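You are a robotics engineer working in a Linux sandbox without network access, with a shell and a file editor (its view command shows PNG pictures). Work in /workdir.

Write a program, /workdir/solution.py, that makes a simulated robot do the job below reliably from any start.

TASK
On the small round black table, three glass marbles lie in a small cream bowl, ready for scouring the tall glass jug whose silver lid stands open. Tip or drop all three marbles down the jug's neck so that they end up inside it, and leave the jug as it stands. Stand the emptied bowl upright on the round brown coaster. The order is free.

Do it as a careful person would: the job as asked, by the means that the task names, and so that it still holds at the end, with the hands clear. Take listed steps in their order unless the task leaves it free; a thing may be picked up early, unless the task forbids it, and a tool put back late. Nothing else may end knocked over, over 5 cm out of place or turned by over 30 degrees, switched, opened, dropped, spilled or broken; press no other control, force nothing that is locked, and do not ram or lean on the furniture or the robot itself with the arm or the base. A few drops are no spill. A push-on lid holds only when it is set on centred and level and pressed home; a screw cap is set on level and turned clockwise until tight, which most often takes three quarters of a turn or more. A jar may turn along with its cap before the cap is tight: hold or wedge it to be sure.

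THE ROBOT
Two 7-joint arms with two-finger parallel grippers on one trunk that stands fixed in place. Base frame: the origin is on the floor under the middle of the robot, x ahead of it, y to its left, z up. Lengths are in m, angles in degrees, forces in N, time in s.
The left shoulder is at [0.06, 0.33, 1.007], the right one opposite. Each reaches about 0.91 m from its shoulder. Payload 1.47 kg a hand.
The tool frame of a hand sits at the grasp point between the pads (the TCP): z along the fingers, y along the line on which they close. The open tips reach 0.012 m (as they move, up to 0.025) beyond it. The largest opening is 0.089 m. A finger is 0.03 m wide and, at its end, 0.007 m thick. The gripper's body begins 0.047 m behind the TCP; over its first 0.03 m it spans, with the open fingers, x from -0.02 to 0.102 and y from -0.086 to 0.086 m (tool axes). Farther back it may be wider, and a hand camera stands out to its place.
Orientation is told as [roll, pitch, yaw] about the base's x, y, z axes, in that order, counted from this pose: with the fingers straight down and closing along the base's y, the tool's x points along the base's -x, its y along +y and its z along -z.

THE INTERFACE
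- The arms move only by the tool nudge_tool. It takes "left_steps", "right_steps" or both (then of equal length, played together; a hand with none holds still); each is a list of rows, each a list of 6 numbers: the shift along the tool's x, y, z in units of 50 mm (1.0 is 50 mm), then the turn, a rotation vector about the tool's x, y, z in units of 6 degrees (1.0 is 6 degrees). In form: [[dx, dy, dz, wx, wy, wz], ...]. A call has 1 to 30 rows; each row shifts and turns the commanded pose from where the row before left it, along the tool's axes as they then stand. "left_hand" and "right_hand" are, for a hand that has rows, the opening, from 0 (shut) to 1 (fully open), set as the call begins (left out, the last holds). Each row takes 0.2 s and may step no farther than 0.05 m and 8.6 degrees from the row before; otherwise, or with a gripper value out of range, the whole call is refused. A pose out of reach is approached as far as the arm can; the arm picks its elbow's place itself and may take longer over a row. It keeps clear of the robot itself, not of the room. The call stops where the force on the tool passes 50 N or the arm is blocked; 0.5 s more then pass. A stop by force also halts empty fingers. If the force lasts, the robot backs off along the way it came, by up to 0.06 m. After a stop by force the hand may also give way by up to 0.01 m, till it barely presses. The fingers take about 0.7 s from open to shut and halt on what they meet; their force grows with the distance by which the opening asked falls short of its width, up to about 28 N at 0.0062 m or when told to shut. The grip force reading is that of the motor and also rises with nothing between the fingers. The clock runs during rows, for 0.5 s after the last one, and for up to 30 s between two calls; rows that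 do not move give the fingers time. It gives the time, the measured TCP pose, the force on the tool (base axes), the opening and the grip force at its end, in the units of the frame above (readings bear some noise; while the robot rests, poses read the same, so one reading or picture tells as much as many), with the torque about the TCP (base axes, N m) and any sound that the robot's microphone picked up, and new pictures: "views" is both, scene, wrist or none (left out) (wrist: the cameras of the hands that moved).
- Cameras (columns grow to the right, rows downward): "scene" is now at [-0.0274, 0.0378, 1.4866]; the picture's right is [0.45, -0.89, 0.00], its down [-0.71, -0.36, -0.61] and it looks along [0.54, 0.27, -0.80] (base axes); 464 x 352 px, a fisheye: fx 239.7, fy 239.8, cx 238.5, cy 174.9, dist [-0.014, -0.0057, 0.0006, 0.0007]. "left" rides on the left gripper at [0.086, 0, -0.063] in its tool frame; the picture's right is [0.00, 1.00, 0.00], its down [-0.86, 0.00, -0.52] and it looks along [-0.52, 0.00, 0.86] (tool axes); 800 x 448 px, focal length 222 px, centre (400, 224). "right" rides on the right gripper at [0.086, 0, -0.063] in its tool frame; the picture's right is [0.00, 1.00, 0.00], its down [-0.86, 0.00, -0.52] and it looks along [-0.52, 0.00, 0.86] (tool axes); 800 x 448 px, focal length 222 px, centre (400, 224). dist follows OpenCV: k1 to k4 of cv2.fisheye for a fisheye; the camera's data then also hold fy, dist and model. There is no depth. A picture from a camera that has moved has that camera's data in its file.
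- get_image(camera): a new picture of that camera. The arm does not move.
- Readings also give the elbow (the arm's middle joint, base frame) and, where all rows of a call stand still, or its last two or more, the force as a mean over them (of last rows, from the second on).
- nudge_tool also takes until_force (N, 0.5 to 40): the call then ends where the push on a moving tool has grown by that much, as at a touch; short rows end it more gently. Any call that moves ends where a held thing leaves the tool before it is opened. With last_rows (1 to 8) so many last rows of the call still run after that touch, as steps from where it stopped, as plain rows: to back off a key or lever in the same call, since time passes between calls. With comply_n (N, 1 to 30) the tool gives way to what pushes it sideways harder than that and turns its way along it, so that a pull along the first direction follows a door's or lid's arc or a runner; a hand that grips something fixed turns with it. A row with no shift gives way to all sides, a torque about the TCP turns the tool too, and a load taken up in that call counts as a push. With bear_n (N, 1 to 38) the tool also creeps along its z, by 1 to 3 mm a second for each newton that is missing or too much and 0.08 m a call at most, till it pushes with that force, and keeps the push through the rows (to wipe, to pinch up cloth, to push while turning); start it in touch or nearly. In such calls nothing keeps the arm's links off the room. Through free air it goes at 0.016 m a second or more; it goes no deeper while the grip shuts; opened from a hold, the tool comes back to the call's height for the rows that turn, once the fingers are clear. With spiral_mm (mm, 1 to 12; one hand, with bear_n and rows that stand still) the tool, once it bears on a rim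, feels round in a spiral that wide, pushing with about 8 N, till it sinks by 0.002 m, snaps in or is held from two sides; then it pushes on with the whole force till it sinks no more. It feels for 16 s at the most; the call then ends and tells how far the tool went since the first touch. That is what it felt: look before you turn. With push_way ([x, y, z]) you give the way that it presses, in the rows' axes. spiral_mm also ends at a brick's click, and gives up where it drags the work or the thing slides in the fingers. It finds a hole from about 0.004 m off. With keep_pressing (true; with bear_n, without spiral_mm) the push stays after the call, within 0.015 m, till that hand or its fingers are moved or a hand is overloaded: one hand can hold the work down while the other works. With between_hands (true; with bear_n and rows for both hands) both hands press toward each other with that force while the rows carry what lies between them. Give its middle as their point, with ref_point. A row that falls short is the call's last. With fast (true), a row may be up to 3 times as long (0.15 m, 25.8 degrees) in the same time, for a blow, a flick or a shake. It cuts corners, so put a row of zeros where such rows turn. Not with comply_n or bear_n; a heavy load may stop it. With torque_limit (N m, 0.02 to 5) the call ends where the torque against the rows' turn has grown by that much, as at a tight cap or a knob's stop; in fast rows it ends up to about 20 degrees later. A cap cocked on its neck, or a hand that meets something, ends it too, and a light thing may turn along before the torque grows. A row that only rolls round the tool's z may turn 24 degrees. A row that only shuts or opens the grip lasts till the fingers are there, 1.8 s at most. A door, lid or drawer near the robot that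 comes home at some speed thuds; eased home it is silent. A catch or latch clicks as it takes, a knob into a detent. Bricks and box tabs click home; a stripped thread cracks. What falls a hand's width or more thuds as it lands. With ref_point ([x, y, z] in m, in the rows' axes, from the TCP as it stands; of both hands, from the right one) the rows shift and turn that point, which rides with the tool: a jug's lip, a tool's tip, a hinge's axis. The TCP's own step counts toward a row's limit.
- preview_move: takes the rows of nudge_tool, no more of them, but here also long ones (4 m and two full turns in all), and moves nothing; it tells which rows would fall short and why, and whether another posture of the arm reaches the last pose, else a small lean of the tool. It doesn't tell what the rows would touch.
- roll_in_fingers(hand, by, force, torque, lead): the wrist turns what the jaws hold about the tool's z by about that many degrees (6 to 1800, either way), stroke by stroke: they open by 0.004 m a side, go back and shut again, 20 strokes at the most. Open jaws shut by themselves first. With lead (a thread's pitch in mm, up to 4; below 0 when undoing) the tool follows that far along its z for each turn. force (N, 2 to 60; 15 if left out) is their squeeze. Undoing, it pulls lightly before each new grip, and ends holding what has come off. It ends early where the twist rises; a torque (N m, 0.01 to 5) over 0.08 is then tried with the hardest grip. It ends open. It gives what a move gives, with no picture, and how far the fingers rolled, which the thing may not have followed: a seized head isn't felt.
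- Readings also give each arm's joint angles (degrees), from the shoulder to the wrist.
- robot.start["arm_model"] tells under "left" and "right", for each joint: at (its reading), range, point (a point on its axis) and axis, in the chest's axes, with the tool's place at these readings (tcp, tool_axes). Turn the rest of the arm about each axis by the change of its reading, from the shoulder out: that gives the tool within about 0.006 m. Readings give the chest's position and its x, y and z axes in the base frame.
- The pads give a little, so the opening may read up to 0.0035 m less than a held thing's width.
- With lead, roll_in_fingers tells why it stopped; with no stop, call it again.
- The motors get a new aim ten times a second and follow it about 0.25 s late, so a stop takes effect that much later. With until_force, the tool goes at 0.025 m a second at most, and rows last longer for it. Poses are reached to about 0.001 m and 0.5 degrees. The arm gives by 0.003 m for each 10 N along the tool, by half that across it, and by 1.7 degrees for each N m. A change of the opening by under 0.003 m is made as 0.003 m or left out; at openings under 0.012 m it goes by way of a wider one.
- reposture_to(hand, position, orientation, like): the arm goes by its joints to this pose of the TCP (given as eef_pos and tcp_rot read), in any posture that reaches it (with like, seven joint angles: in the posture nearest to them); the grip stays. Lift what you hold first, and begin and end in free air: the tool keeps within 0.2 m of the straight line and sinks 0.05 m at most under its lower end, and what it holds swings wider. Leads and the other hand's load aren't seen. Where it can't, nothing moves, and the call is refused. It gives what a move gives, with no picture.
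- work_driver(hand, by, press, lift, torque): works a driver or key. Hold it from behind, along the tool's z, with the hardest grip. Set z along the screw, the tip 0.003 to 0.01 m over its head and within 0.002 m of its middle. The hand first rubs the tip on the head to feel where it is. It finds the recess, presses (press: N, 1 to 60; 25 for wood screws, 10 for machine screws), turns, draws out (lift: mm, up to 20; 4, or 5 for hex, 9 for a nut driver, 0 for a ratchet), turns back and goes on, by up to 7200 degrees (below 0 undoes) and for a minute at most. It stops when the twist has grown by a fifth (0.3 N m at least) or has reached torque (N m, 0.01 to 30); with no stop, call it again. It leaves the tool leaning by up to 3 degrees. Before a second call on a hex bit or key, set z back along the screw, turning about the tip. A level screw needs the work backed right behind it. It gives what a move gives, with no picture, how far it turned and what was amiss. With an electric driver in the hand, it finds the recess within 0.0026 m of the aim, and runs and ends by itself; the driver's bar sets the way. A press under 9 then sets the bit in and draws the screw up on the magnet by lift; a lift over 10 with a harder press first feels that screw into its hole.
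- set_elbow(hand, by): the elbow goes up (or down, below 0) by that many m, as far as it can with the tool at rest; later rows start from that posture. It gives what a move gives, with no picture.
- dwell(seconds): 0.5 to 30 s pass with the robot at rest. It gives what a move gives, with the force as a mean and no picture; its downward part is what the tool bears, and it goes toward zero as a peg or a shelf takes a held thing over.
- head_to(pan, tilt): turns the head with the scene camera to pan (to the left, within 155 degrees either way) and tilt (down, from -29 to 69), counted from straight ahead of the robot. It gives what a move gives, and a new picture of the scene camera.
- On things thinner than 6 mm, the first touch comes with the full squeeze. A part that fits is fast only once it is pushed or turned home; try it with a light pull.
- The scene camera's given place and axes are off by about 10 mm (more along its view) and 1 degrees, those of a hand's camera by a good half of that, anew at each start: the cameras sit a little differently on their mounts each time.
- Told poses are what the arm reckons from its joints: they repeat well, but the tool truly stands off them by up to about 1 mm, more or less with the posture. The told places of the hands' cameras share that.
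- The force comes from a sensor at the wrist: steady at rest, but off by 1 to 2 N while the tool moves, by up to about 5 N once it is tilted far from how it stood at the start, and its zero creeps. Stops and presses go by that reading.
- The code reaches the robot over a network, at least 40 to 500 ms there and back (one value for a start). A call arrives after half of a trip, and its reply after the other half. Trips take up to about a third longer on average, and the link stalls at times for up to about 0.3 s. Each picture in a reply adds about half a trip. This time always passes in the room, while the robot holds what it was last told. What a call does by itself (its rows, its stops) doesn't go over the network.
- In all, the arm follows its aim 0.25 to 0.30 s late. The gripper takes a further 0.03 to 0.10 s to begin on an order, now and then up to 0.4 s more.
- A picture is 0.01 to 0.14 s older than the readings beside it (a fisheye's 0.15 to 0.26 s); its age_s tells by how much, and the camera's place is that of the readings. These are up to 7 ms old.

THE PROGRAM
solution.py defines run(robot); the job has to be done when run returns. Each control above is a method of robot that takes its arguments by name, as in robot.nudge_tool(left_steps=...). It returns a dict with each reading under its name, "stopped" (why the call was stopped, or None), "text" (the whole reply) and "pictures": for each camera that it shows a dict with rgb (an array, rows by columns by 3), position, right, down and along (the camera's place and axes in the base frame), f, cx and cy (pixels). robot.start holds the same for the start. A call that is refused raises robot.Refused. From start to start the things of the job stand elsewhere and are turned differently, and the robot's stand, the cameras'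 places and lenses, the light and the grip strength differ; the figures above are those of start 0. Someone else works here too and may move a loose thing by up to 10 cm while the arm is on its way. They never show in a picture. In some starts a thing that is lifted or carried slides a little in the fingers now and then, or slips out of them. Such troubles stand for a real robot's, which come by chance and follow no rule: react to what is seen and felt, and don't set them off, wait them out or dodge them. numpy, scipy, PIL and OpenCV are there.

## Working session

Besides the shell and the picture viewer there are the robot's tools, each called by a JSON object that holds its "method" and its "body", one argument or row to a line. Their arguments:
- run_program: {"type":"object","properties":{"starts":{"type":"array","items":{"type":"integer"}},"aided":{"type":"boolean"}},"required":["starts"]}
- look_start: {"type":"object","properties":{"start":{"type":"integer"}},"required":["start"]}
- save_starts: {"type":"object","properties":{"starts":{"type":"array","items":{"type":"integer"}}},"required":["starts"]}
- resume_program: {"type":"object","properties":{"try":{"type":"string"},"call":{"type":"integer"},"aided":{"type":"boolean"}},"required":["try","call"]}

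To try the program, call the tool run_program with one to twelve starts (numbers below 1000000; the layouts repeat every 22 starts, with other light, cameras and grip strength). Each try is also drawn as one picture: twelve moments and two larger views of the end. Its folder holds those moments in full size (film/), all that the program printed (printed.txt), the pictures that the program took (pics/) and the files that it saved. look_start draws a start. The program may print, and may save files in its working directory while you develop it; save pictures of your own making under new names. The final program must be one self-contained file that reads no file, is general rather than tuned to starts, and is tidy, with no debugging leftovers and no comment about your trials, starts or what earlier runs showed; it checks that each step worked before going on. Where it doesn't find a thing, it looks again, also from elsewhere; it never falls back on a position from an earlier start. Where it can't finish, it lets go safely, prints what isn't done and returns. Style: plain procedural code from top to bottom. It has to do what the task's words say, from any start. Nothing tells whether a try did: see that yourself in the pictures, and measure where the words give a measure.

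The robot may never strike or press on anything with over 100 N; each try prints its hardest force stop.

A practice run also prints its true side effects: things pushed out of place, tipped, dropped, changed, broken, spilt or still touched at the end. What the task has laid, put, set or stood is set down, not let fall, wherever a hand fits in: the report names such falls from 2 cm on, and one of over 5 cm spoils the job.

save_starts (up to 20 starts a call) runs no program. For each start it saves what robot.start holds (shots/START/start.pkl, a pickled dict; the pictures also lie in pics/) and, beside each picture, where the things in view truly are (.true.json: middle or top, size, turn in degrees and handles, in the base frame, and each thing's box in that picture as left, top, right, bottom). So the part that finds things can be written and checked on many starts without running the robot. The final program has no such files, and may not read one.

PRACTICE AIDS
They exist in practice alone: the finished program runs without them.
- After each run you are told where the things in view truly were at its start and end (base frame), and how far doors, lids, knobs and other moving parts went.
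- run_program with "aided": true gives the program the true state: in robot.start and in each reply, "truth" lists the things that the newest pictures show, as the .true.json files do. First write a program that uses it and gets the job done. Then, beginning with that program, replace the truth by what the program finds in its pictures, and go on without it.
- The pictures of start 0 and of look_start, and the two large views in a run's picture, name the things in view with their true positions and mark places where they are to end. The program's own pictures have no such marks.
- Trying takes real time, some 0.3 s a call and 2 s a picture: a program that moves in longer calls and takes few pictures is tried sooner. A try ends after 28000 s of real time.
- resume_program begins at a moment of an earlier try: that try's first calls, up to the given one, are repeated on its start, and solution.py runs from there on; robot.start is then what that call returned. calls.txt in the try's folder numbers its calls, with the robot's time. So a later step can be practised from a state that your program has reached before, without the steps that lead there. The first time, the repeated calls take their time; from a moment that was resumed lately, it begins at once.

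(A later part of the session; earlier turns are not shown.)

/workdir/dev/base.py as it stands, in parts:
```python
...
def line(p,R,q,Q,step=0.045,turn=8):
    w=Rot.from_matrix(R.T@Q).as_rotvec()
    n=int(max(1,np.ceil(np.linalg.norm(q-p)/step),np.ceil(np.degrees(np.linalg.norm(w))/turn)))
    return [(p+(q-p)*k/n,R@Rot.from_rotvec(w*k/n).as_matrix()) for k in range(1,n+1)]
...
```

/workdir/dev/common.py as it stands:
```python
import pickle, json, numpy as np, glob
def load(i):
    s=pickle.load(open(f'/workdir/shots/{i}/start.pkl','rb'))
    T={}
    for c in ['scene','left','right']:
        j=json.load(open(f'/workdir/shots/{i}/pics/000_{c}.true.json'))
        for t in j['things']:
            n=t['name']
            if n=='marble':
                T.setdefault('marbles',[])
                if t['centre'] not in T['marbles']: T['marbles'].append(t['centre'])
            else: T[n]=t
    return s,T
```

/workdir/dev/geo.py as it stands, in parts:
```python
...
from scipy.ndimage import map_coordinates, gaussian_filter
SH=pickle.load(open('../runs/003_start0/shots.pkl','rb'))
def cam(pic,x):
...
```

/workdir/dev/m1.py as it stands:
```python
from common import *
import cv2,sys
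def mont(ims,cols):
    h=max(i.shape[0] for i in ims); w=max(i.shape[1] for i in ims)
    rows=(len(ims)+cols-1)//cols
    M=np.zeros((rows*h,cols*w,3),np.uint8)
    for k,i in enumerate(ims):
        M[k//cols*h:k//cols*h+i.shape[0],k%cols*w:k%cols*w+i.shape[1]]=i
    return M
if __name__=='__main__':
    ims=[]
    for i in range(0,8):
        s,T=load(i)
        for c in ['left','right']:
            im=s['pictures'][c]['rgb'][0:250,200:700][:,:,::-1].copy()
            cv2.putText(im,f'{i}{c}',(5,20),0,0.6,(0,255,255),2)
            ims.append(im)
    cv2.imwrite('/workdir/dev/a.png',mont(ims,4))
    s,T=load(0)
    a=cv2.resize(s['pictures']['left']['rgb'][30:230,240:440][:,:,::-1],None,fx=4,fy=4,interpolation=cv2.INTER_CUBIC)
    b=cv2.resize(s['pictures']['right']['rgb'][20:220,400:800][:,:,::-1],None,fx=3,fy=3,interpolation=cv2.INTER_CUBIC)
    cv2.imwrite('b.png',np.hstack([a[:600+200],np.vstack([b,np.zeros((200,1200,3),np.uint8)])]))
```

View /workdir/dev/a.png

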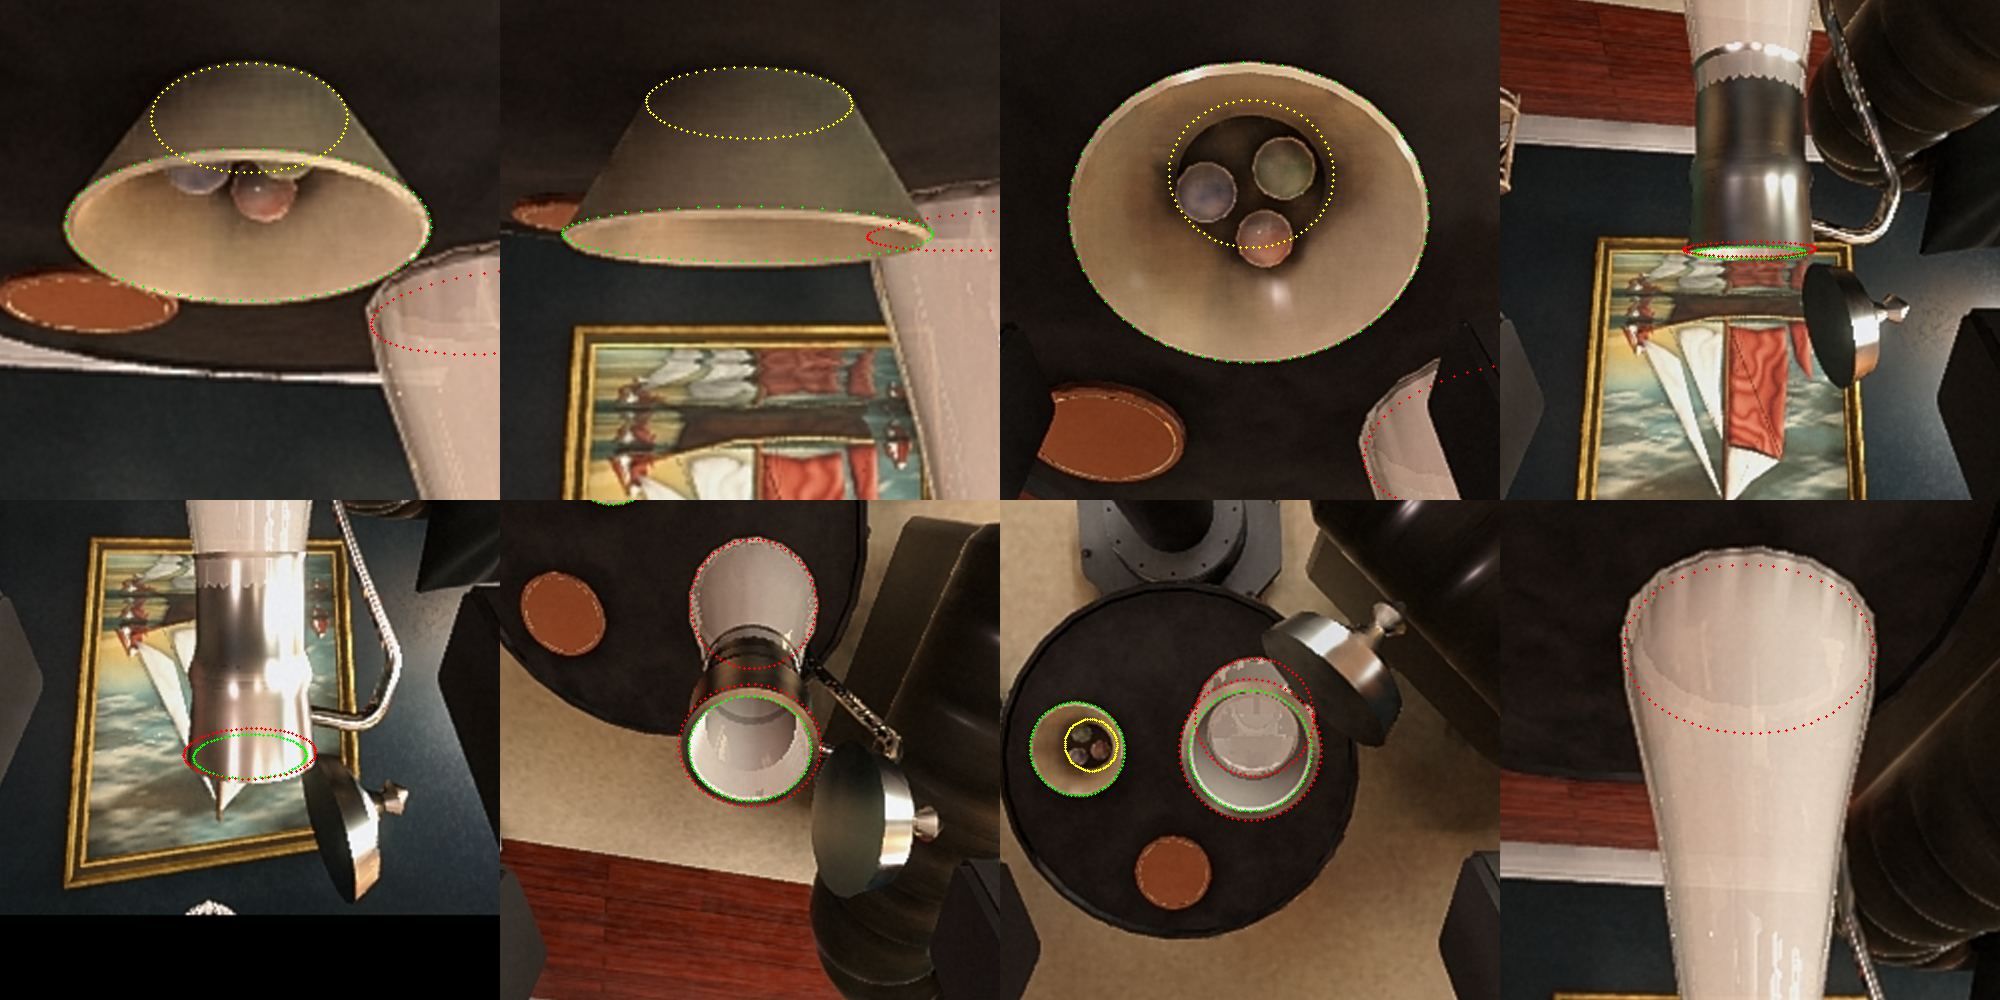

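```bash
cd /workdir/dev; python3 -c "import mujoco" 2>&1; python3 -c "import numba" 2>&1; which gcc; cat > kin.py <<'E'
import numpy as np
from scipy.spatial.transform import Rotation as Rot
def arm_of(start,h):
    m=start['arm_model'][h]
    return dict(at=np.radians(m['at']),lim=np.radians(m['range']),point=np.array(m['point'])+start['chest position'],axis=np.array(m['axis'])/np.linalg.norm(m['axis'],axis=1)[:,None],tcp=np.array(m['tcp'])+start['chest position'],axes=np.array(m['tool_axes']).T)
def fk(arm,q):
    q=np.atleast_2d(q); n=len(q)
    R=np.tile(np.eye(3),(n,1,1)); t=np.zeros((n,3)); P=[];A=[]
    for j in range(7):
        P.append(R@arm['point'][j]+t); A.append(R@arm['axis'][j])
        R=R@Rot.from_rotvec(np.outer(q[:,j]-arm['at'][j],arm['axis'][j])).as_matrix()
        t=P[-1]-R@arm['point'][j]
    return R@arm['tcp']+t,R@arm['axes'],np.stack(P,1),np.stack(A,1)
def ik_step(arm,q,p,R,lam=0.01,wr=1.0):
    tp,tR,P,A=fk(arm,q)
    J=np.concatenate([np.cross(A,tp[:,None]-P),A*wr],2).transpose(0,2,1)
    e=np.concatenate([p-tp,wr*Rot.from_matrix(R@tR.transpose(0,2,1)).as_rotvec()],1)
    dq=(J.transpose(0,2,1)@np.linalg.solve(J@J.transpose(0,2,1)+lam**2*np.eye(6),e[...,None]))[...,0]
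    return np.clip(q+dq,arm['lim'][:,0],arm['lim'][:,1])
E
cat > t1.py <<'E'
from common import *; from kin import *; from base import *
import re
s,T=load(0); arm=arm_of(s,'right')
SH=pickle.load(open('../runs/003_start0/shots.pkl','rb'))
Q=[np.array(eval(x)) for x in re.findall(r'move right.* q (\[.*?\])',open('../runs/003_start0/printed.txt').read())]
q=arm['at'][None]
for qq in Q:
    p,R,_,_=fk(arm,q); p2,R2,P,_=fk(arm,np.radians(qq))
    for a,A in line(p[0],R[0],p2[0],R2[0],0.01,2):
        for k in range(2): q=ik_step(arm,q,a[None],A[None])
    print(p2.round(3),np.degrees(q[0]).round(0),qq, 'elbow',P[0,3].round(2), fk(arm,q)[2][0,3].round(2))
    q=np.radians(qq)[None]
print(fk(arm,np.zeros(7))[2].round(4), fk(arm,np.zeros(7))[3].round(2),fk(arm,np.zeros(7))[:2])
import cv2
from m1 import mont
ims=[]
for i in [0,2,7,9,15,21]:
    s,T=load(i); im=s['pictures']['scene']['rgb'][:,:,::-1].copy(); cv2.putText(im,str(i),(40,40),0,1,(0,255,255),2); ims.append(im)
for i in [9,15,21]:
    s,T=load(i); im=cv2.resize(s['pictures']['right']['rgb'][:,:,::-1],(464,260)); ims.append(im)
cv2.imwrite('a.png',mont(ims,3))
E
python3 t1.py
```

```text
Traceback (most recent call last):
  File "<string>", line 1, in <module>
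    import numba
ModuleNotFoundError: No module named 'numba'
[[0.327 0.168 1.049]] [  90.   21.  -37.   81.   12.   82. -126.] [  89.6   20.8  -35.5   80.6   11.9   82.4 -125.6] elbow [ 0.09 -0.19  1.27] [ 0.09 -0.19  1.27]
[[0.417 0.167 0.987]] [  52.   58.  -23.   27.   39.  115. -134.] [  50.4   60.   -21.1   23.4   37.6  116.6 -132.4] elbow [ 0.25 -0.13  1.11] [ 0.25 -0.13  1.12]
[[0.383 0.143 0.981]] [  62.   20.   -7.   89.    3.   71. -175.] [  27.4   23.    35.    89.   -13.6   72.4 -175.3] elbow [ 0.18 -0.23  1.26] [ 0.14 -0.2   1.27]
[[ 0.42  -0.2    0.999]] [  96.  -44.  -59.  127.  -37.   81. -175.] [ -69.9   62.5  119.6  125.2  -50.8   95.1 -175.3] elbow [ 0.19 -0.55  1.17] [ 0.13 -0.51  1.24]
[[0.325 0.049 0.9  ]] [ -50.   66.   97.  151. -113.   43. -116.] [ -49.6   66.1   97.1  151.1 -113.5   43.5 -116.2] elbow [ 0.27 -0.5   1.13] [ 0.27 -0.5   1.13]
[[0.312 0.023 0.788]] [ -47.   73.   75.  154. -142.   43. -107.] [ -46.9   72.7   75.2  153.5 -142.2   43.  -106.8] elbow [ 0.29 -0.5   1.08] [ 0.29 -0.5   1.08]
[[ 0.384 -0.097  0.67 ]] [ -50.   66.   54.  141. -136.   27. -124.] [ -49.5   66.2   54.4  141.3 -135.7   26.7 -124.1] elbow [ 0.27 -0.52  1.1 ] [ 0.27 -0.52  1.1 ]
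[[ 0.418 -0.035  0.685]] [ -21.   59.   60.  122.  -74.   51. -154.] [ -20.7   58.8   59.3  121.8  -73.4   49.9 -154.3] elbow [ 0.32 -0.38  1.14] [ 0.32 -0.38  1.13]
[[ 0.432 -0.014  0.64 ]] [ -13.   65.   54.  114.  -77.   49. -153.] [ -13.2   65.    53.4  113.9  -77.    48.5 -152.6] elbow [ 0.34 -0.35  1.1 ] [ 0.34 -0.35  1.1 ]
[[ 0.381 -0.098  0.64 ]] [ -58.   82.   48.  137. -169.   22. -113.] [ -58.5   82.5   48.2  137.2 -168.8   22.6 -113.9] elbow [ 0.25 -0.56  1.01] [ 0.25 -0.56  1.01]
[[ 0.42  -0.151  0.8  ]] [ -58.   50.   86.  138.  -63.   59. -110.] [ -57.7   48.9   85.2  137.6  -61.9   58.  -110.3] elbow [ 0.22 -0.49  1.2 ] [ 0.23 -0.49  1.19]
[[[ 0.06   -0.3301  1.0069]
  [ 0.06   -0.3301  1.0069]
  [ 0.06   -0.3301  1.2999]
  [ 0.1125 -0.3301  1.2999]
  [ 0.0349 -0.3301  1.6425]
  [ 0.0349 -0.3301  1.6425]
  [-0.0411 -0.3301  1.7395]]] [[[ 0.  0.  1.]
  [-0.  1.  0.]
  [-0. -0.  1.]
  [-0.  1.  0.]
  [-0. -0.  1.]
  [ 0.  1.  0.]
  [-0. -0.  1.]]] (array([[-0.04107495, -0.33014888,  1.88925938]]), array([[[-1.00000004e+00, -5.84136501e-07, -8.07688883e-05],
        [ 5.12777712e-07, -1.00000009e+00, -1.06921377e-04],
        [-8.08488291e-05, -1.06881425e-04,  1.00000009e+00]]]))which: no gcc in (/usr/local/sbin:/usr/local/bin:/usr/sbin:/usr/bin:/sbin:/bin)
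```

View /workdir/dev/a.png

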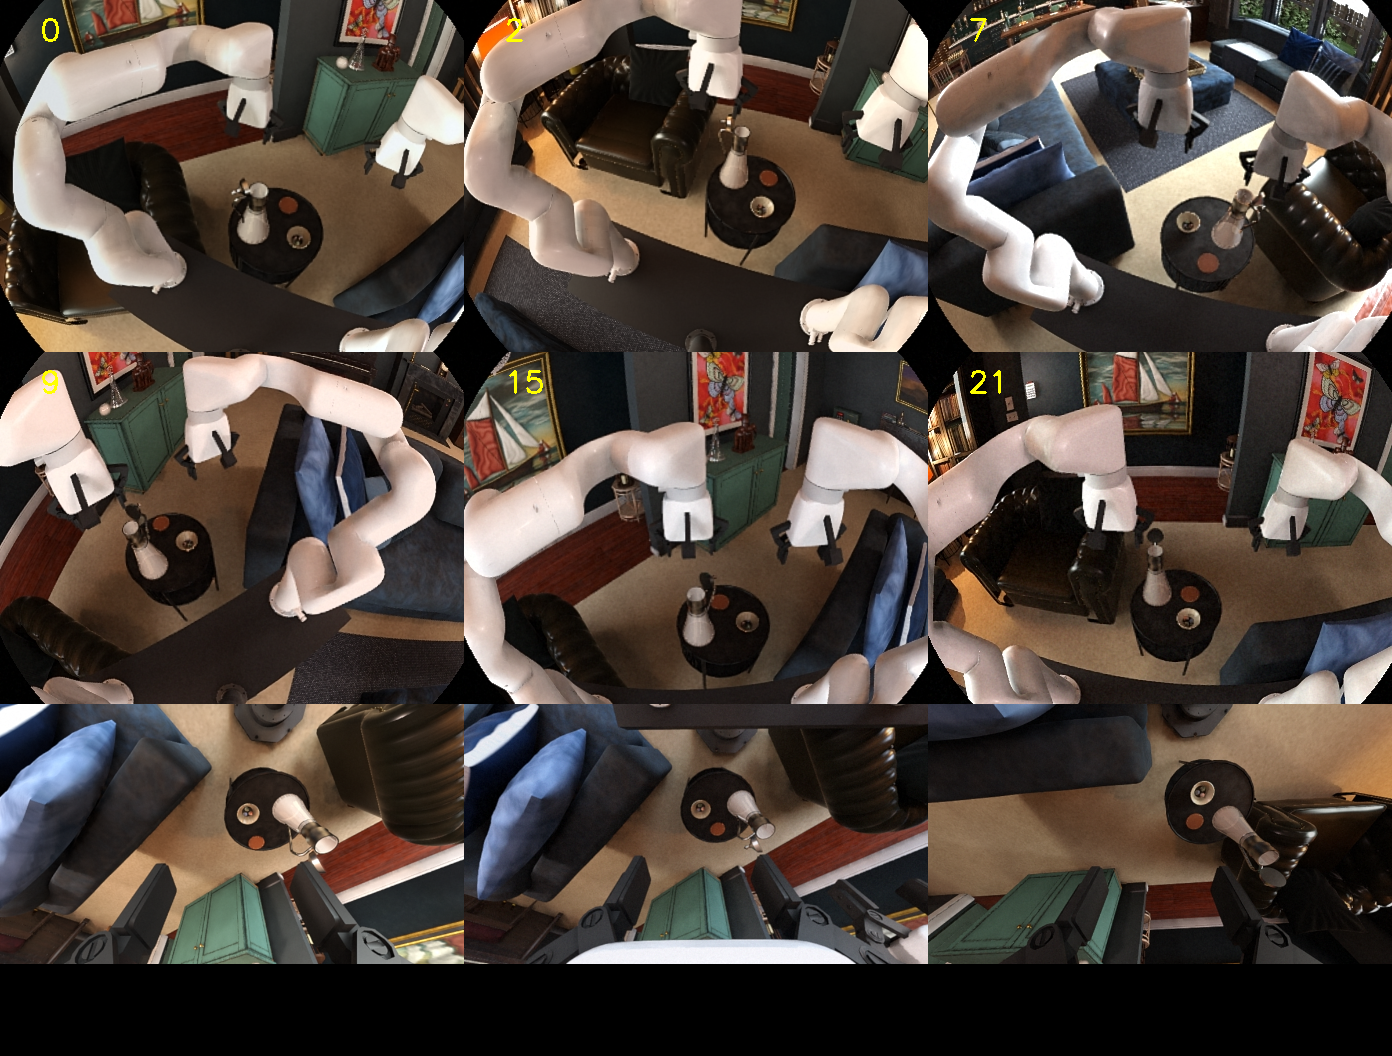

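```bash
cd /workdir/dev; cat > study.py <<'E'
from common import *; from kin import *
import time,itertools
Z=np.array([0,0,1.])
def rz(a): return Rot.from_rotvec(np.multiply.outer(a,Z)).as_matrix()
W=np.radians(25)
def grasp(side,psi,depth=0.021):
    n=np.array([np.cos(W),0,-np.sin(W)]); d=np.array([-np.sin(W),0,-np.cos(W)]); t=np.array([0,side,0.])
    x=np.cos(psi)*t-np.sin(psi)*d; z=np.cos(psi)*d+np.sin(psi)*t
    tip=np.array([0.047,0,0])+d*(depth-0.015*np.sin(psi))+t*0.012*np.sin(psi)
    return tip-0.025*z,np.stack([x,side*n,z],1)
def nice(arm,p,R,h):
    n=len(p); sh=arm['point'][0]
    w=p-0.25*R[:,:,2]
    az=np.arctan2(w[:,1]-sh[1],w[:,0]-sh[0])
    q=np.zeros((n,7)); q[:,0]=az*arm['axis'][0][2]; q[:,1]=0.2; q[:,3]=1.6; q[:,5]=1.4
    a=dict(arm); a['lim']=arm['lim'].copy(); a['lim'][6]=[-99,99]
    p0,R0,_,_=fk(a,q)
    rel=R0.transpose(0,2,1)@R; tw=np.arctan2(rel[:,1,0]-rel[:,0,1],rel[:,0,0]+rel[:,1,1])
    _,_,_,A=fk(a,q); q[:,6]=tw*np.sign((A[:,6]*R0[:,:,2]).sum(1))
    p0,R0,_,_=fk(a,q); wv=Rot.from_matrix(R@R0.transpose(0,2,1)).as_rotvec()
    for k in list(np.linspace(0,1,13)[1:])+[1]*5:
        q=ik_step(a,q,p0+k*(p-p0),Rot.from_rotvec(wv*k).as_matrix()@R0,lam=0.03)
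    tp,tR,P,A=fk(a,q)
    err=np.linalg.norm(tp-p,axis=1)+0.1*np.linalg.norm(Rot.from_matrix(R@tR.transpose(0,2,1)).as_rotvec(),axis=1)
    q[:,6]=(q[:,6]+np.pi)%(2*np.pi)-np.pi
    return q,err,P
HAND=np.array([[0,0,0.005,.025],[0,.025,-.04,.03],[0,-.025,-.04,.03],[0,.02,-.09,.042],[0,-.02,-.09,.042],[0,0,-.13,.05],[0,0,-.18,.047],[0,0,-.24,.055],[.08,.02,-.07,.03],[.08,-.02,-.07,.03],[.05,0,-.08,.03]])
def jug_balls(m,yaw):
    L=[[0,0,-0.28+0.03*k,r] for k,r in enumerate([.068,.066,.06,.053,.046,.041,.037,.036,.037,.036])]
    L+=[[.06,0,-.19,.012],[.065,0,-.15,.012],[.07,0,-.11,.012],[.08,0,-.07,.012],[.088,0,-.04,.012],[.07,0,-.015,.012]]
    L+=[[.05+.005*np.sin(a),.023*np.cos(a),.036+.023*np.sin(a),.014] for a in np.arange(8)*np.pi/4]+[[.055,0,.034,.016],[.08,0,.03,.014]]
    L=np.array(L); return np.c_[m+L[:,:3]@rz(yaw).T,L[:,3]]
def clear(p,R,P,balls):
    C=p[:,None]+HAND[:,:3]@R.transpose(0,2,1); r=list(HAND[:,3])
    k=np.linspace(0,1,7)[:,None]; C=np.concatenate([C,P[:,3,None]*(1-k)+P[:,5,None]*k],1); r=np.array(r+[.07]*7)
    return (np.linalg.norm(C[:,:,None]-balls[:,:3],axis=3)-r[:,None]-balls[:,3]).min((1,2))
def ok(arm,h,p,R,balls,need):
    q,err,P=nice(arm,p,R,h)
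    m=np.minimum(q-arm['lim'][:,0],arm['lim'][:,1]-q)[:,:6].min(1)
    return (err<0.002)&(m>0.15)&(q[:,3]>np.radians(35))&(P[:,3,2]>1.0)&(clear(p,R,P,balls)>need)&(P[:,5,2]>0.7)
if __name__=='__main__':
  for i in range(22):
    s,T=load(i); j=T['claret jug']; yaw=np.radians(j['yaw']); m=np.array(j['centre'])-0.0135*rz(yaw)[:,0]; m[2]=0.855
    balls=jug_balls(m,yaw); b=np.array(T['small cream bowl']['centre']); b[2]=0.597; c=np.array(T['leather coaster']['centre']); c[2]=0.603
    line=f'{i:2d} yaw {j["yaw"]:5.0f} '
    for h in ['left','right']:
        arm=arm_of(s,h); line+=' | '+h[0]
        for psi in np.radians([0,30,45]):
            best=(0,0,0)
            for side in (1,-1):
                g,G=grasp(side,psi); B=rz(np.radians(np.arange(0,360,15)))
                n1=ok(arm,h,b+B@g,B@G,balls,.025).sum(); n3=ok(arm,h,c+B@g,B@G,balls,.025).sum()
                lean=np.arctan2(-G[1,2],-G[0,2])
                be,ph=np.meshgrid(np.radians([-60,-40,-20,0,20,40,60]),lean+np.pi+np.radians([-20,0,20])); be=be.ravel();ph=ph.ravel()
                good=np.ones(len(be),bool)
                for th in np.radians([0,45,85]):
                    v=rz(yaw+be)[:,:,0]; B=Rot.from_rotvec(np.cross(Z,v)*th).as_matrix()@rz(yaw+be-ph)
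                    L=m-0.012*v+Z*(0.005+0.0465*np.sin(max(0,np.radians(65)-th)))
                    cc=L-np.einsum('nij,nj->ni',B,0.05*rz(ph)[:,:,0])
                    good&=ok(arm,h,cc+B@g,B@G,balls,.008)
                t=(n1,good.sum(),n3)
                if min(t)>min(best) or best==(0,0,0): best=t
            line+='  %2d/%2d/%2d'%best
    print(line,flush=True)
E
time python3 study.py
```

```text
 0 yaw   135  | l  13/11/ 5   7/15/ 5   6/17/ 6 | r  16/ 2/ 8  14/ 6/ 5  15/ 5/ 5
 1 yaw  -147  | l   7/ 8/ 6   8/13/ 5   5/17/ 6 | r  15/ 4/10  13/ 3/ 9  14/ 3/ 5
 2 yaw    91  | l  12/ 3/ 4  11/ 5/ 4   7/ 4/ 1 | r  17/ 1/ 9  15/ 2/ 6  14/ 4/ 5
 3 yaw    43  | l  11/12/ 5   9/15/ 4   6/16/ 3 | r  17/ 2/12  16/ 4/12  16/ 7/ 9
 4 yaw    48  | l  13/10/ 2   9/13/ 2   6/14/ 3 | r  14/ 0/ 6  14/ 1/ 5  11/ 1/ 1
 5 yaw   139  | l   8/12/ 8   6/13/ 6   6/17/ 5 | r  15/ 7/11  14/11/10  13/15/ 7
 6 yaw    64  | l   5/12/ 0   4/16/ 0   4/17/ 1 | r  16/ 6/ 8  15/ 7/ 7  13/16/ 5
 7 yaw  -127  | l  15/ 2/14  12/ 6/14   9/ 8/14 | r   8/ 8/12   7/ 6/13   4/ 4/12
 8 yaw    46  | l   7/11/ 0   4/15/ 1   4/16/ 1 | r  15/ 4/ 9  16/ 6/ 8  11/10/ 4
 9 yaw   -49  | l   5/ 5/ 0   5/ 7/ 0   2/12/ 0 | r  16/ 2/ 6  12/ 7/ 5  12/ 9/ 4
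10 yaw   -25  | l   6/12/ 0   6/10/ 2   4/11/ 2 | r  17/ 4/ 9  17/ 9/ 8  14/12/ 5
11 yaw   -40  | l  13/ 3/15   9/ 4/15  11/ 8/14 | r   6/11/15   7/15/15   5/16/15
12 yaw   -61  | l   9/10/ 0   8/12/ 2   5/11/ 3 | r  17/ 3/ 9  16/ 6/ 9  13/ 6/ 5
13 yaw    -1  | l  12/10/ 3  10/16/ 2   7/14/ 2 | r  17/ 4/ 8  15/ 4/ 8  13/ 6/ 5
14 yaw  -141  | l  15/ 1/16  10/ 3/15   8/ 5/15 | r   8/12/14   7/ 9/14   4/ 4/10
15 yaw   -55  | l   4/ 8/ 0   5/14/ 0   2/17/ 1 | r  17/ 7/ 8  16/10/ 8  15/11/ 5
16 yaw   134  | l  15/12/ 4   9/16/ 4   8/17/ 3 | r  16/ 3/13  15/ 8/10  15/ 7/ 7
17 yaw   -21  | l   8/ 9/ 0   7/12/ 1   3/17/ 1 | r  17/ 4/10  16/10/ 9  17/11/ 4
18 yaw   -38  | l  16/ 8/ 4  13/ 9/ 5  10/ 9/ 5 | r  18/ 1/10  16/ 3/ 9  17/ 4/ 5
19 yaw    17  | l  12/ 8/ 4   9/ 9/ 4   4/11/ 4 | r  16/ 5/12  16/ 7/10  13/ 9/ 8
20 yaw    36  | l  13/ 8/ 3   8/10/ 3   6/11/ 4 | r  17/ 3/ 6  14/ 5/ 6   8/ 3/ 3
21 yaw     5  | l  13/ 5/ 6  11/ 3/ 5   9/ 5/ 2 | r  17/ 1/11  14/ 2/10  15/ 2/ 5
real	0m9.964s
user	0m9.934s
sys	0m0.108s
```

```bash
cd /workdir/dev; cat > p_head.py <<'E'
"""Tip three marbles from a bowl into a jug, then stand the bowl on a coaster.

Poses are 4x4 matrices in the base frame. The bowl's frame has its origin in the
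middle of the rim, z along its axis and x toward the spot that the fingers hold.
"""
import cv2
import numpy as np
from scipy.ndimage import map_coordinates
from scipy.optimize import least_squares
from scipy.spatial.transform import Rotation

X, Y, Z = np.eye(3)
DEG = np.pi / 180
HANDS = ("left", "right")

# Sizes of the things, in m.
BOWL_RADIUS, BOWL_FOOT, BOWL_HEIGHT, BOWL_FLARE = 0.050, 0.030, 0.042, 25 * DEG
COASTER_RADIUS, COASTER_HEIGHT = 0.044, 0.006
JUG_HEIGHT, MOUTH_RADIUS, LID_HEIGHT = 0.300, 0.029, 0.075
MARBLE_RADIUS = 0.010
TABLE_RADIUS = 0.200

# How the bowl is held and tipped.
GRIP_PITCH, GRIP_DEPTH, RIM_OPENING = 30 * DEG, 0.023, 0.33
LIP_SETBACK, LIP_GAP, FULL_TILT = 0.012, 0.005, 85 * DEG


# ---------------------------------------------------------------- poses

def shift(vector):
    vector = np.asarray(vector, float)
    pose = np.zeros(vector.shape[:-1] + (4, 4)) + np.eye(4)
    pose[..., :3, 3] = vector
    return pose


def turn(axis, angle=1.0):
    vector = np.asarray(axis) * np.asarray(angle, float)[..., None]
    pose = np.zeros(vector.shape[:-1] + (4, 4)) + np.eye(4)
    pose[..., :3, :3] = Rotation.from_rotvec(vector.reshape(-1, 3)).as_matrix().reshape(vector.shape + (3,))
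    return pose


def rotation_vector(pose):
    return Rotation.from_matrix(pose[..., :3, :3].reshape(-1, 3, 3)).as_rotvec().reshape(pose.shape[:-2] + (3,))


def inverse(pose):
    return np.linalg.inv(pose)


def apply(pose, points):
    return points @ np.swapaxes(pose[..., :3, :3], -1, -2) + pose[..., None, :3, 3]


def heading(angle):
    return np.stack([np.cos(angle), np.sin(angle), np.zeros(np.shape(angle))], -1)


def azimuth(vector):
    return np.arctan2(vector[..., 1], vector[..., 0])


def wrap(angle):
    return (angle + np.pi) % (2 * np.pi) - np.pi


def norm(vector):
    return np.linalg.norm(vector, axis=-1)


def between(start, end, count):
    """Poses on the straight way from start (left out) to end, along a new first axis."""
    part = np.arange(1, count + 1).reshape((-1,) + (1,) * (max(start.ndim, end.ndim) - 2)) / count
    poses = start @ turn(rotation_vector(inverse(start) @ end), part)
    poses[..., :3, 3] = start[..., :3, 3] + (end - start)[..., :3, 3] * part[..., None]
    return poses


FINGERS_DOWN = turn(Y, np.pi)


E
cat > p_move.py <<'E'
# ---------------------------------------------------------------- moving

def tool_pose(job, hand):
    pose = shift(job["reading"][hand + "_eef_pos"])
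    pose[:3, :3] = Rotation.from_euler("xyz", job["reading"][hand + "_tcp_rot"], degrees=True).as_matrix()
    return pose @ FINGERS_DOWN


def joints(job, hand):
    return np.array(job["reading"][hand + "_joint angles"]) * DEG


def is_near(pose, other, distance, angle):
    step = inverse(pose) @ other
    return norm(step[:3, 3]) < distance and norm(rotation_vector(step)) < angle


def aimed_pose(job, hand):
    """The pose from which the next rows count."""
    aim, pose = job["aim"].get(hand), tool_pose(job, hand)
    return aim if aim is not None and is_near(pose, aim, 0.004, 2 * DEG) else pose


def follow(job, hand, poses, opening=None, pace=0.035, swing=7 * DEG, **options):
    """Move the tool through the poses; tell whether it came to the last one."""
    way = [aimed_pose(job, hand)]
    for pose in poses:
        step = inverse(way[-1]) @ pose
        count = np.ceil(max(norm(step[:3, 3]) / pace, norm(rotation_vector(step)) / swing, 1e-6))
        way.extend(between(way[-1], pose, int(count)))
    way = np.array(way)
    steps = inverse(way[:-1]) @ way[1:]
    rows = np.hstack([steps[:, :3, 3] / 0.05, rotation_vector(steps) / (6 * DEG)])
    if opening is not None:
        options[hand + "_hand"] = opening
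    for first in range(0, len(rows), 30):
        job["reading"] = job["robot"].nudge_tool(**{hand + "_steps": rows[first:first + 30].tolist()}, **options)
        aim = way[min(first + 30, len(rows))]
        job["aim"][hand] = None if job["reading"]["stopped"] else aim
        trace(job, hand, aim) #DEV
        if job["reading"]["stopped"] or not is_near(tool_pose(job, hand), aim, 0.008, 4 * DEG):
            return False
    return True


def set_fingers(job, hand, opening):
    follow(job, hand, [aimed_pose(job, hand)] * 4, opening)


def reposture(job, hand, pose, like):
    """Go by the joints to the pose; tell whether the tool came there."""
    angles = Rotation.from_matrix((pose @ FINGERS_DOWN)[:3, :3]).as_euler("xyz", degrees=True)
    try:
        job["reading"] = job["robot"].reposture_to(hand=hand, position=pose[:3, 3].tolist(),
                                                   orientation=angles.tolist(), like=(like / DEG).tolist())
    except job["robot"].Refused as refusal:
        print("refused", refusal) #DEV
        return False
    job["aim"][hand] = None
    trace(job, hand, pose) #DEV
    return is_near(tool_pose(job, hand), pose, 0.008, 4 * DEG)


# ---------------------------------------------------------------- arm model

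# Balls (x, y, z, radius) that wrap the hand, with its fingers nearly shut, in the tool frame.
HAND_BALLS = np.array([
    [0, 0, 0.005, 0.025], [0, 0.025, -0.04, 0.03], [0, -0.025, -0.04, 0.03], [0, 0.02, -0.09, 0.042],
    [0, -0.02, -0.09, 0.042], [0, 0, -0.13, 0.05], [0, 0, -0.18, 0.047], [0, 0, -0.24, 0.055],
    [0.08, 0.02, -0.07, 0.03], [0.08, -0.02, -0.07, 0.03], [0.05, 0, -0.08, 0.03]])


def arm_model(start, hand):
    model, chest = start["arm_model"][hand], np.array(start["chest position"])
    tool = shift(chest + model["tcp"])
    tool[:3, :3] = Rotation.from_matrix(np.transpose(model["tool_axes"])).as_matrix()
    axes = np.array(model["axis"])
    return {"at": np.array(model["at"]) * DEG, "limits": np.transpose(model["range"]) * DEG,
            "points": chest + model["point"], "axes": axes / norm(axes)[:, None], "tool": tool}


def forward(arm, angles):
    """Tool poses, joint points and joint axes for rows of joint angles."""
    turns = turn(arm["axes"], angles - arm["at"])
    turns[..., :3, 3] = arm["points"] - (turns[..., :3, :3] @ arm["points"][..., None])[..., 0]
    pose, points, axes = np.eye(4), [], []
    for joint in range(7):
        pose = pose @ turns[:, joint]
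        points.append(pose[:, :3, :3] @ arm["points"][joint] + pose[:, :3, 3])
        axes.append(pose[:, :3, :3] @ arm["axes"][joint])
    return pose @ arm["tool"], np.stack(points, 1), np.stack(axes, 1)


def step_toward(arm, angles, goal):
    """One least-motion step of the joints, which is how the arm follows its rows."""
    tool, points, axes = forward(arm, angles)
    jacobian = np.concatenate([np.cross(axes, tool[:, None, :3, 3] - points), axes], 2)
    miss = np.hstack([(goal - tool)[:, :3, 3], rotation_vector(goal @ np.swapaxes(tool, 1, 2) * TURN_PART)])
    weights = np.linalg.solve(np.swapaxes(jacobian, 1, 2) @ jacobian + 2e-4 * np.eye(6), miss[..., None])
    return angles + np.clip((jacobian @ weights)[..., 0], -0.5, 0.5)


def natural_posture(arm, goal):
    """Joint angles with the elbow up for each of the tool poses."""
    angles = np.zeros((len(goal), 7)) + [0, 0.2, 0, 1.6, 0, 1.4, 0]
    angles[:, 0] = azimuth(goal[:, :3, 3] - 0.25 * goal[:, :3, 2] - arm["points"][0]) * arm["axes"][0, 2]
    tool, _, axes = forward(arm, angles)
    rest = inverse(tool) @ goal
    twist = np.arctan2(rest[:, 1, 0] - rest[:, 0, 1], rest[:, 0, 0] + rest[:, 1, 1])
    angles[:, 6] = twist * np.sum(axes[:, 6] * tool[:, :3, 2], 1)
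    for pose in list(between(forward(arm, angles)[0], goal, 12)) + [goal] * 4:
        angles = step_toward(arm, angles, pose)
    return wrap(angles)


def arm_balls(tool, points):
    """Centres and radii of balls that wrap the hand and the forearm."""
    part = np.linspace(0, 1, 6)[:, None]
    forearm = points[:, None, 3] * (1 - part) + points[:, None, 5] * part
    return np.concatenate([apply(tool, HAND_BALLS[:, :3]), forearm], 1), np.r_[HAND_BALLS[:, 3], [0.068] * 6]


def gap(centres, radii, balls):
    square = np.sum(centres ** 2, -1)[..., None] - 2 * centres @ balls[:, :3].T + np.sum(balls[:, :3] ** 2, 1)
    return np.min(np.sqrt(np.maximum(square, 0)) - radii[:, None] - balls[:, 3], (1, 2))


def jug_balls(job):
    """Balls that wrap the jug's body, its handle and (the last ten) its lid."""
    radii = [0.068, 0.066, 0.06, 0.053, 0.046, 0.041, 0.037, 0.036, 0.037, 0.036]
    balls = [[0, 0, -0.28 + 0.028 * level, radius] for level, radius in enumerate(radii)]
    balls += [[0.06 + 0.0056 * level, 0, -0.19 + 0.03 * level, 0.014] for level in range(6)] + [[0.07, 0, -0.015, 0.016]]
    balls += [[0.05 + 0.004 * np.sin(angle), 0.023 * np.cos(angle), 0.036 + 0.023 * np.sin(angle), 0.014]
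              for angle in np.arange(8) * np.pi / 4] + [[0.055, 0, 0.034, 0.016], [0.08, 0, 0.03, 0.014]]
    balls = np.array(balls)
    return np.column_stack([apply(shift(job["mouth"]) @ turn(Z, job["lid"]), balls[:, :3]), balls[:, 3]])


def robot_balls(job):
    """Balls that wrap the arms' stands and the front edge of the plate that bears them."""
    shoulders = [job["arms"][hand]["points"][0] for hand in HANDS]
    balls = [[*(shoulder - drop * Z), 0.09] for shoulder in shoulders for drop in (0, 0.1, 0.2)]
    return np.array(balls + [[0.1, y, shoulders[0][2] - 0.3, 0.06] for y in np.linspace(-0.48, 0.48, 13)])


def penalty(value, least, good):
    """0 from the good value on, 1 at the least value and forbidding beyond it."""
    short = np.maximum((good - value) / (good - least), 0)
    return short ** 2 + 100 * (short > 1)


def try_ways(job, hand, angles, ways, hold=None):
    """Play ways of the tool (steps, ways, 4, 4) on the model: the worst strain and the last angles of each."""
    arm, jug, robot = job["arms"][hand], jug_balls(job), robot_balls(job)
    angles, strain = angles.copy(), np.zeros(len(angles))
    for goals in ways:
        live = strain < 100
        if not live.any():
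            break
        before, goal = angles[live], goals[live]
        after = step_toward(arm, step_toward(arm, before, goal), goal)
        tool, points, _ = forward(arm, after)
        centres, radii = arm_balls(tool, points)
        lowest = np.min(centres[:, 1:, 2] - radii[1:], 1) - job["table"]
        cost = (penalty(-norm((tool - goal)[:, :3, 3]), -0.004, -0.001)
                + penalty(-np.max(abs(after - before), 1), -35 * DEG, -18 * DEG)
                + penalty(np.min(np.minimum(after - arm["limits"][0], arm["limits"][1] - after), 1), 6 * DEG, 30 * DEG)
                + penalty(after[:, 3], 31 * DEG, 55 * DEG) + penalty(-after[:, 3], -165 * DEG, -145 * DEG)
                + penalty(-abs(after[:, 5] - 60 * DEG), -100 * DEG, -70 * DEG)
                + penalty(points[:, 3, 2] - arm["points"][0, 2], -0.06, 0.05)
                + penalty(points[:, 5, 2] - job["table"], 0.15, 0.2) + penalty(lowest, 0.01, 0.015)
                + penalty(gap(centres, radii, jug), 0.008, 0.04) + penalty(gap(centres, radii, robot), 0.02, 0.06))
        if hold is not None:
            rim = apply(goal @ inverse(hold if hold.ndim == 2 else hold[live]), BOWL_RADIUS * heading(np.arange(24) * 15 * DEG))
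            cost += penalty(gap(rim, np.zeros(24), jug[-17:]), 0.006, 0.025)
        angles[live], strain[live] = after, np.maximum(strain[live], cost)
    return strain, angles


# ---------------------------------------------------------------- planning

DOWN_THE_WALL = np.array([-np.sin(BOWL_FLARE), 0, -np.cos(BOWL_FLARE)])
BACK_OFF = shift(-0.06 * DOWN_THE_WALL)


def rim_hold(side):
    """The tool's pose in the bowl's frame: pads flat on the wall, the camera raised."""
    pose = np.eye(4)
    pose[:3, :3] = np.column_stack([side * Y, np.cross(DOWN_THE_WALL, side * Y), DOWN_THE_WALL])
    tip = shift([0.012 * np.sin(GRIP_PITCH), 0, GRIP_DEPTH - 0.015 * np.sin(GRIP_PITCH)])
    return shift((BOWL_RADIUS - 0.004) * X) @ pose @ tip @ turn(Y, GRIP_PITCH) @ shift(-0.025 * Z)


def upright(centre, angle):
    return shift(centre) @ turn(Z, angle)


def travel_height(job):
    """Height of the rim at which the bowl clears the open lid."""
    return job["mouth"][2] + LID_HEIGHT + BOWL_HEIGHT + 0.02


def raised(job, pose):
    pose = pose.copy()
    pose[..., 2, 3] = travel_height(job)
    return pose


def carry_way(start, centre, swing, count=24):
    """Upright bowl poses from start to the centre, turning by swing on the way."""
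    part = np.arange(1, count + 1)[:, None] / count
    return upright(start[:, :3, 3] + (centre - start[:, :3, 3]) * part[..., None], azimuth(start[:, :3, 0]) + swing * part)


def tipped(job, toward, lip, tilt):
    """The bowl tipped toward an azimuth, over the rim's point at the angle lip, just above the mouth."""
    height = LIP_GAP + BOWL_HEIGHT / np.cos(BOWL_FLARE) * np.maximum(np.cos(tilt + BOWL_FLARE), 0)
    return (shift(job["mouth"] + np.multiply.outer(height, Z)) @ turn(Z, toward) @ shift(-LIP_SETBACK * X)
            @ turn(Y, tilt) @ shift(-BOWL_RADIUS * X) @ turn(Z, -lip))


def branch(plans, **choices):
    """Each of the plans with each combination of the choices."""
    grid = np.meshgrid(np.arange(len(plans["cost"])), *choices.values(), indexing="ij")
    return {**select(plans, grid[0].ravel()), **{name: values.ravel() for name, values in zip(choices, grid[1:])}}


def select(plans, index):
    return {name: values[index] for name, values in plans.items()}


def best(plans, count):
    order = np.argsort(plans["cost"])[:count]
    return select(plans, order[plans["cost"][order] < 100])


def swing_to(plans, angle):
    """The bowl's turn to the azimuth, by the short or the long way round."""
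    swing = wrap(angle - azimuth(plans["bowl"][:, :3, 0]))
    return swing - 2 * np.pi * np.sign(swing) * plans["long_way"]


def plan_grasps(job, hand):
    plans = branch({"cost": np.zeros(1)}, side=[1, -1], grasp=np.arange(36) * 10 * DEG)
    plans["hold"] = np.array([rim_hold(side) for side in plans["side"]])
    standing = upright(job["bowl"], plans["grasp"])
    plans["bowl"] = raised(job, standing)
    plans["posture"] = natural_posture(job["arms"][hand], plans["bowl"] @ BACK_OFF @ plans["hold"])
    way = np.concatenate([between(plans["bowl"] @ BACK_OFF, standing @ BACK_OFF, 10),
                          between(standing @ BACK_OFF, standing, 2), between(standing, plans["bowl"], 10)])
    plans["cost"], plans["angles"] = try_ways(job, hand, plans["posture"], way @ plans["hold"])
    return best(plans, 40)


def plan_pours(job, hand, plans):
    plans = branch(plans, toward=job["lid"] + np.linspace(-60, 60, 7) * DEG, lip=np.array([-25, 0, 25]) * DEG, long_way=[0, 1])
    plans["lip"] = plans["lip"] + azimuth(plans["hold"][:, :3, 2])
    plans["pour_swing"] = swing_to(plans, plans["toward"] - plans["lip"])
    plans = select(plans, abs(plans["pour_swing"]) < 250 * DEG)
    pour = tipped(job, plans["toward"], plans["lip"], np.linspace(0, FULL_TILT + 5 * DEG, 13)[:, None])
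    above = raised(job, pour[0])
    way = np.concatenate([carry_way(plans["bowl"], above[:, :3, 3], plans["pour_swing"]),
                          between(above, pour[0], 2), pour[1:], pour[-2::-1], between(pour[0], above, 2)])
    strain, plans["angles"] = try_ways(job, hand, plans["angles"], way @ plans["hold"], plans["hold"])
    plans["cost"] += strain + 0.05 * abs(plans["pour_swing"]) + 0.1 * (plans["toward"] - job["lid"]) ** 2
    plans["bowl"] = above
    return best(plans, 25)


def plan_settings(job, hand, plans, centre):
    plans = branch(plans, setting=np.arange(24) * 15 * DEG, long_way=[0, 1])
    plans["set_swing"] = swing_to(plans, plans["setting"])
    plans = select(plans, abs(plans["set_swing"]) < 250 * DEG)
    standing = upright(centre, plans["setting"])
    above = raised(job, standing)
    way = np.concatenate([carry_way(plans["bowl"], above[:, :3, 3], plans["set_swing"]), between(above, standing, 10),
                          between(standing, standing @ BACK_OFF, 2)])
    strain, plans["angles"] = try_ways(job, hand, plans["angles"], way @ plans["hold"], plans["hold"])
    plans["cost"] += strain + 0.05 * abs(plans["set_swing"])
    return best(plans, 10)


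E
sed -i 's/rotation_vector(goal @ np.swapaxes(tool, 1, 2) \* TURN_PART)/rotation_vector(goal[:, :3, :3] @ np.swapaxes(tool[:, :3, :3], 1, 2))/' p_move.py
cat > t3.py <<'E'
from common import *
exec(open('p_head.py').read()+open('p_move.py').read())
import time,sys
def job_of(i):
    s,T=load(i); j=T['claret jug']; yaw=np.radians(j['yaw']); m=np.array(j['centre'])-0.0135*heading(yaw); m[2]=0.855
    b=np.array(T['small cream bowl']['centre']); b[2]=0.597; c=np.array(T['leather coaster']['centre']); c[2]=0.561
    return dict(arms={h:arm_model(s,h) for h in HANDS},mouth=m,lid=yaw,bowl=b,coaster=c,table=0.555)
if __name__=='__main__':
  for i in range(22):
    job=job_of(i); out=f'{i:2d} lid {job["lid"]/DEG:5.0f}'
    for h in HANDS:
        t=time.time()
        p=plan_grasps(job,h); n1=len(p['cost'])
        if n1: p=plan_pours(job,h,p)
        n2=len(p['cost'])
        if n2: p=plan_settings(job,h,p,job['coaster']+BOWL_HEIGHT*Z)
        out+=f' | {h[0]} {n1:2d} {n2:2d} {len(p["cost"]):2d} {time.time()-t:.1f}s '
        if len(p['cost']):
            p=select(p,0); out+='cost %.2f side %2d g %3.0f beta %3.0f lip %4.0f sw %4.0f %4.0f'%(p['cost'],p['side'],p['grasp']/DEG,(p['toward']-job['lid'])/DEG,p['lip']/DEG,p['pour_swing']/DEG,p['set_swing']/DEG)
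        else: out+=' '*54
    print(out,flush=True)
E
python3 t3.py
```

```text
 0 lid   135 | l 14 25 10 1.0s cost 0.41 side  1 g 300 beta -40 lip  101 sw   54  -69 | r 17  0  0 0.3s                                                       
 1 lid  -147 | l 13 25 10 0.9s cost 0.43 side -1 g 340 beta  40 lip -101 sw   14    6 | r 21 14 10 0.4s cost 0.97 side  1 g  20 beta -40 lip  151 sw    2  -37
 2 lid    91 | l 10 18 10 0.5s cost 0.99 side  1 g 260 beta -40 lip  151 sw   -0  -35 | r 20 14 10 0.6s cost 0.75 side -1 g 120 beta  40 lip -101 sw  112  -67
 3 lid    43 | l  9 25 10 0.7s cost 0.49 side  1 g 240 beta -40 lip  126 sw   -3    3 | r 21 21 10 0.8s cost 0.44 side  1 g  30 beta -40 lip  101 sw -128   23
 4 lid    48 | l 10 25 10 0.7s cost 0.31 side  1 g 270 beta -40 lip  101 sw   -3    3 | r 13 10 10 0.5s cost 1.27 side  1 g 330 beta -60 lip  101 sw  -83    8
 5 lid   139 | l 13 25 10 0.9s cost 0.42 side  1 g 290 beta -40 lip  101 sw   68  -73 | r 22 25 10 0.8s cost 0.71 side  1 g  30 beta  40 lip  151 sw   -2  -28
 6 lid    64 | l  8 25 10 0.7s cost 1.02 side  1 g 260 beta -40 lip  101 sw   23    2 | r 12 24 10 0.7s cost 0.69 side  1 g 310 beta  40 lip  151 sw    3    2
 7 lid  -127 | l 15  0  0 0.2s                                                        | r  7 21 10 0.5s cost 0.97 side -1 g 100 beta  40 lip -151 sw  -36   -4
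 8 lid    46 | l  9 25 10 0.6s cost 0.80 side  1 g 250 beta -40 lip  126 sw  -10   15 | r 16 17 10 0.6s cost 0.36 side  1 g 290 beta -40 lip  101 sw  -25   35
 9 lid   -49 | l 13 25  0 0.6s                                                        | r 11 25 10 0.6s cost 1.38 side  1 g 290 beta -40 lip  101 sw -120  130
10 lid   -25 | l  8  2  3 0.2s cost 2.53 side  1 g 180 beta -40 lip  151 sw  -36  111 | r 16 25 10 0.7s cost 0.48 side  1 g 290 beta -40 lip  101 sw  -96  106
11 lid   -40 | l 10 17 10 0.5s cost 0.41 side -1 g  70 beta  40 lip -101 sw   31  -71 | r  7 25 10 0.7s cost 0.54 side -1 g 130 beta  40 lip -126 sw   -4  -51
12 lid   -61 | l  9 25 10 0.6s cost 0.73 side  1 g 230 beta -40 lip  126 sw  -97  122 | r 15 15 10 0.4s cost 1.32 side  1 g 290 beta -20 lip  101 sw -112  122
13 lid    -1 | l 10 25 10 0.5s cost 0.69 side  1 g 250 beta  40 lip  151 sw   -2    7 | r 18 25 10 0.5s cost 0.37 side  1 g 290 beta -40 lip  101 sw  -72    7
14 lid  -141 | l 12  0  0 0.2s                                                        | r  8 24 10 0.5s cost 0.71 side -1 g  90 beta  40 lip -126 sw  -65   80
15 lid   -55 | l 11 25  0 0.5s                                                        | r 21 25 10 0.7s cost 0.57 side  1 g 290 beta -40 lip  101 sw -126  136
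16 lid   134 | l 11 25 10 0.6s cost 0.43 side  1 g 290 beta -40 lip  101 sw   63  -83 | r 23 21 10 0.7s cost 1.27 side  1 g 330 beta  40 lip  151 sw   53  -98
17 lid   -21 | l  7 17 10 0.4s cost 0.93 side  1 g 230 beta  40 lip  151 sw   -2   27 | r 24 25 10 0.8s cost 0.48 side  1 g 300 beta -40 lip  101 sw -102  102
18 lid   -38 | l 13 22 10 0.6s cost 2.20 side  1 g 270 beta -60 lip  101 sw -109   94 | r 21  1  8 0.4s cost 1.40 side  1 g  30 beta -20 lip  101 sw -189   39
19 lid    17 | l 10 20 10 0.5s cost 0.69 side  1 g 270 beta  40 lip  151 sw   -4    4 | r 16 25 10 0.7s cost 0.38 side  1 g 300 beta -40 lip  101 sw  -64  -11
20 lid    36 | l 10 25 10 0.6s cost 0.79 side  1 g 270 beta -20 lip  101 sw    5   10 | r 13 24 10 0.6s cost 0.80 side  1 g 310 beta -40 lip  101 sw  -55   60
21 lid     5 | l  9  9 10 0.3s cost 0.70 side  1 g 250 beta  40 lip  151 sw    4  -14 | r 20 22 10 0.6s cost 0.46 side  1 g 310 beta -40 lip  101 sw  -86   61
```

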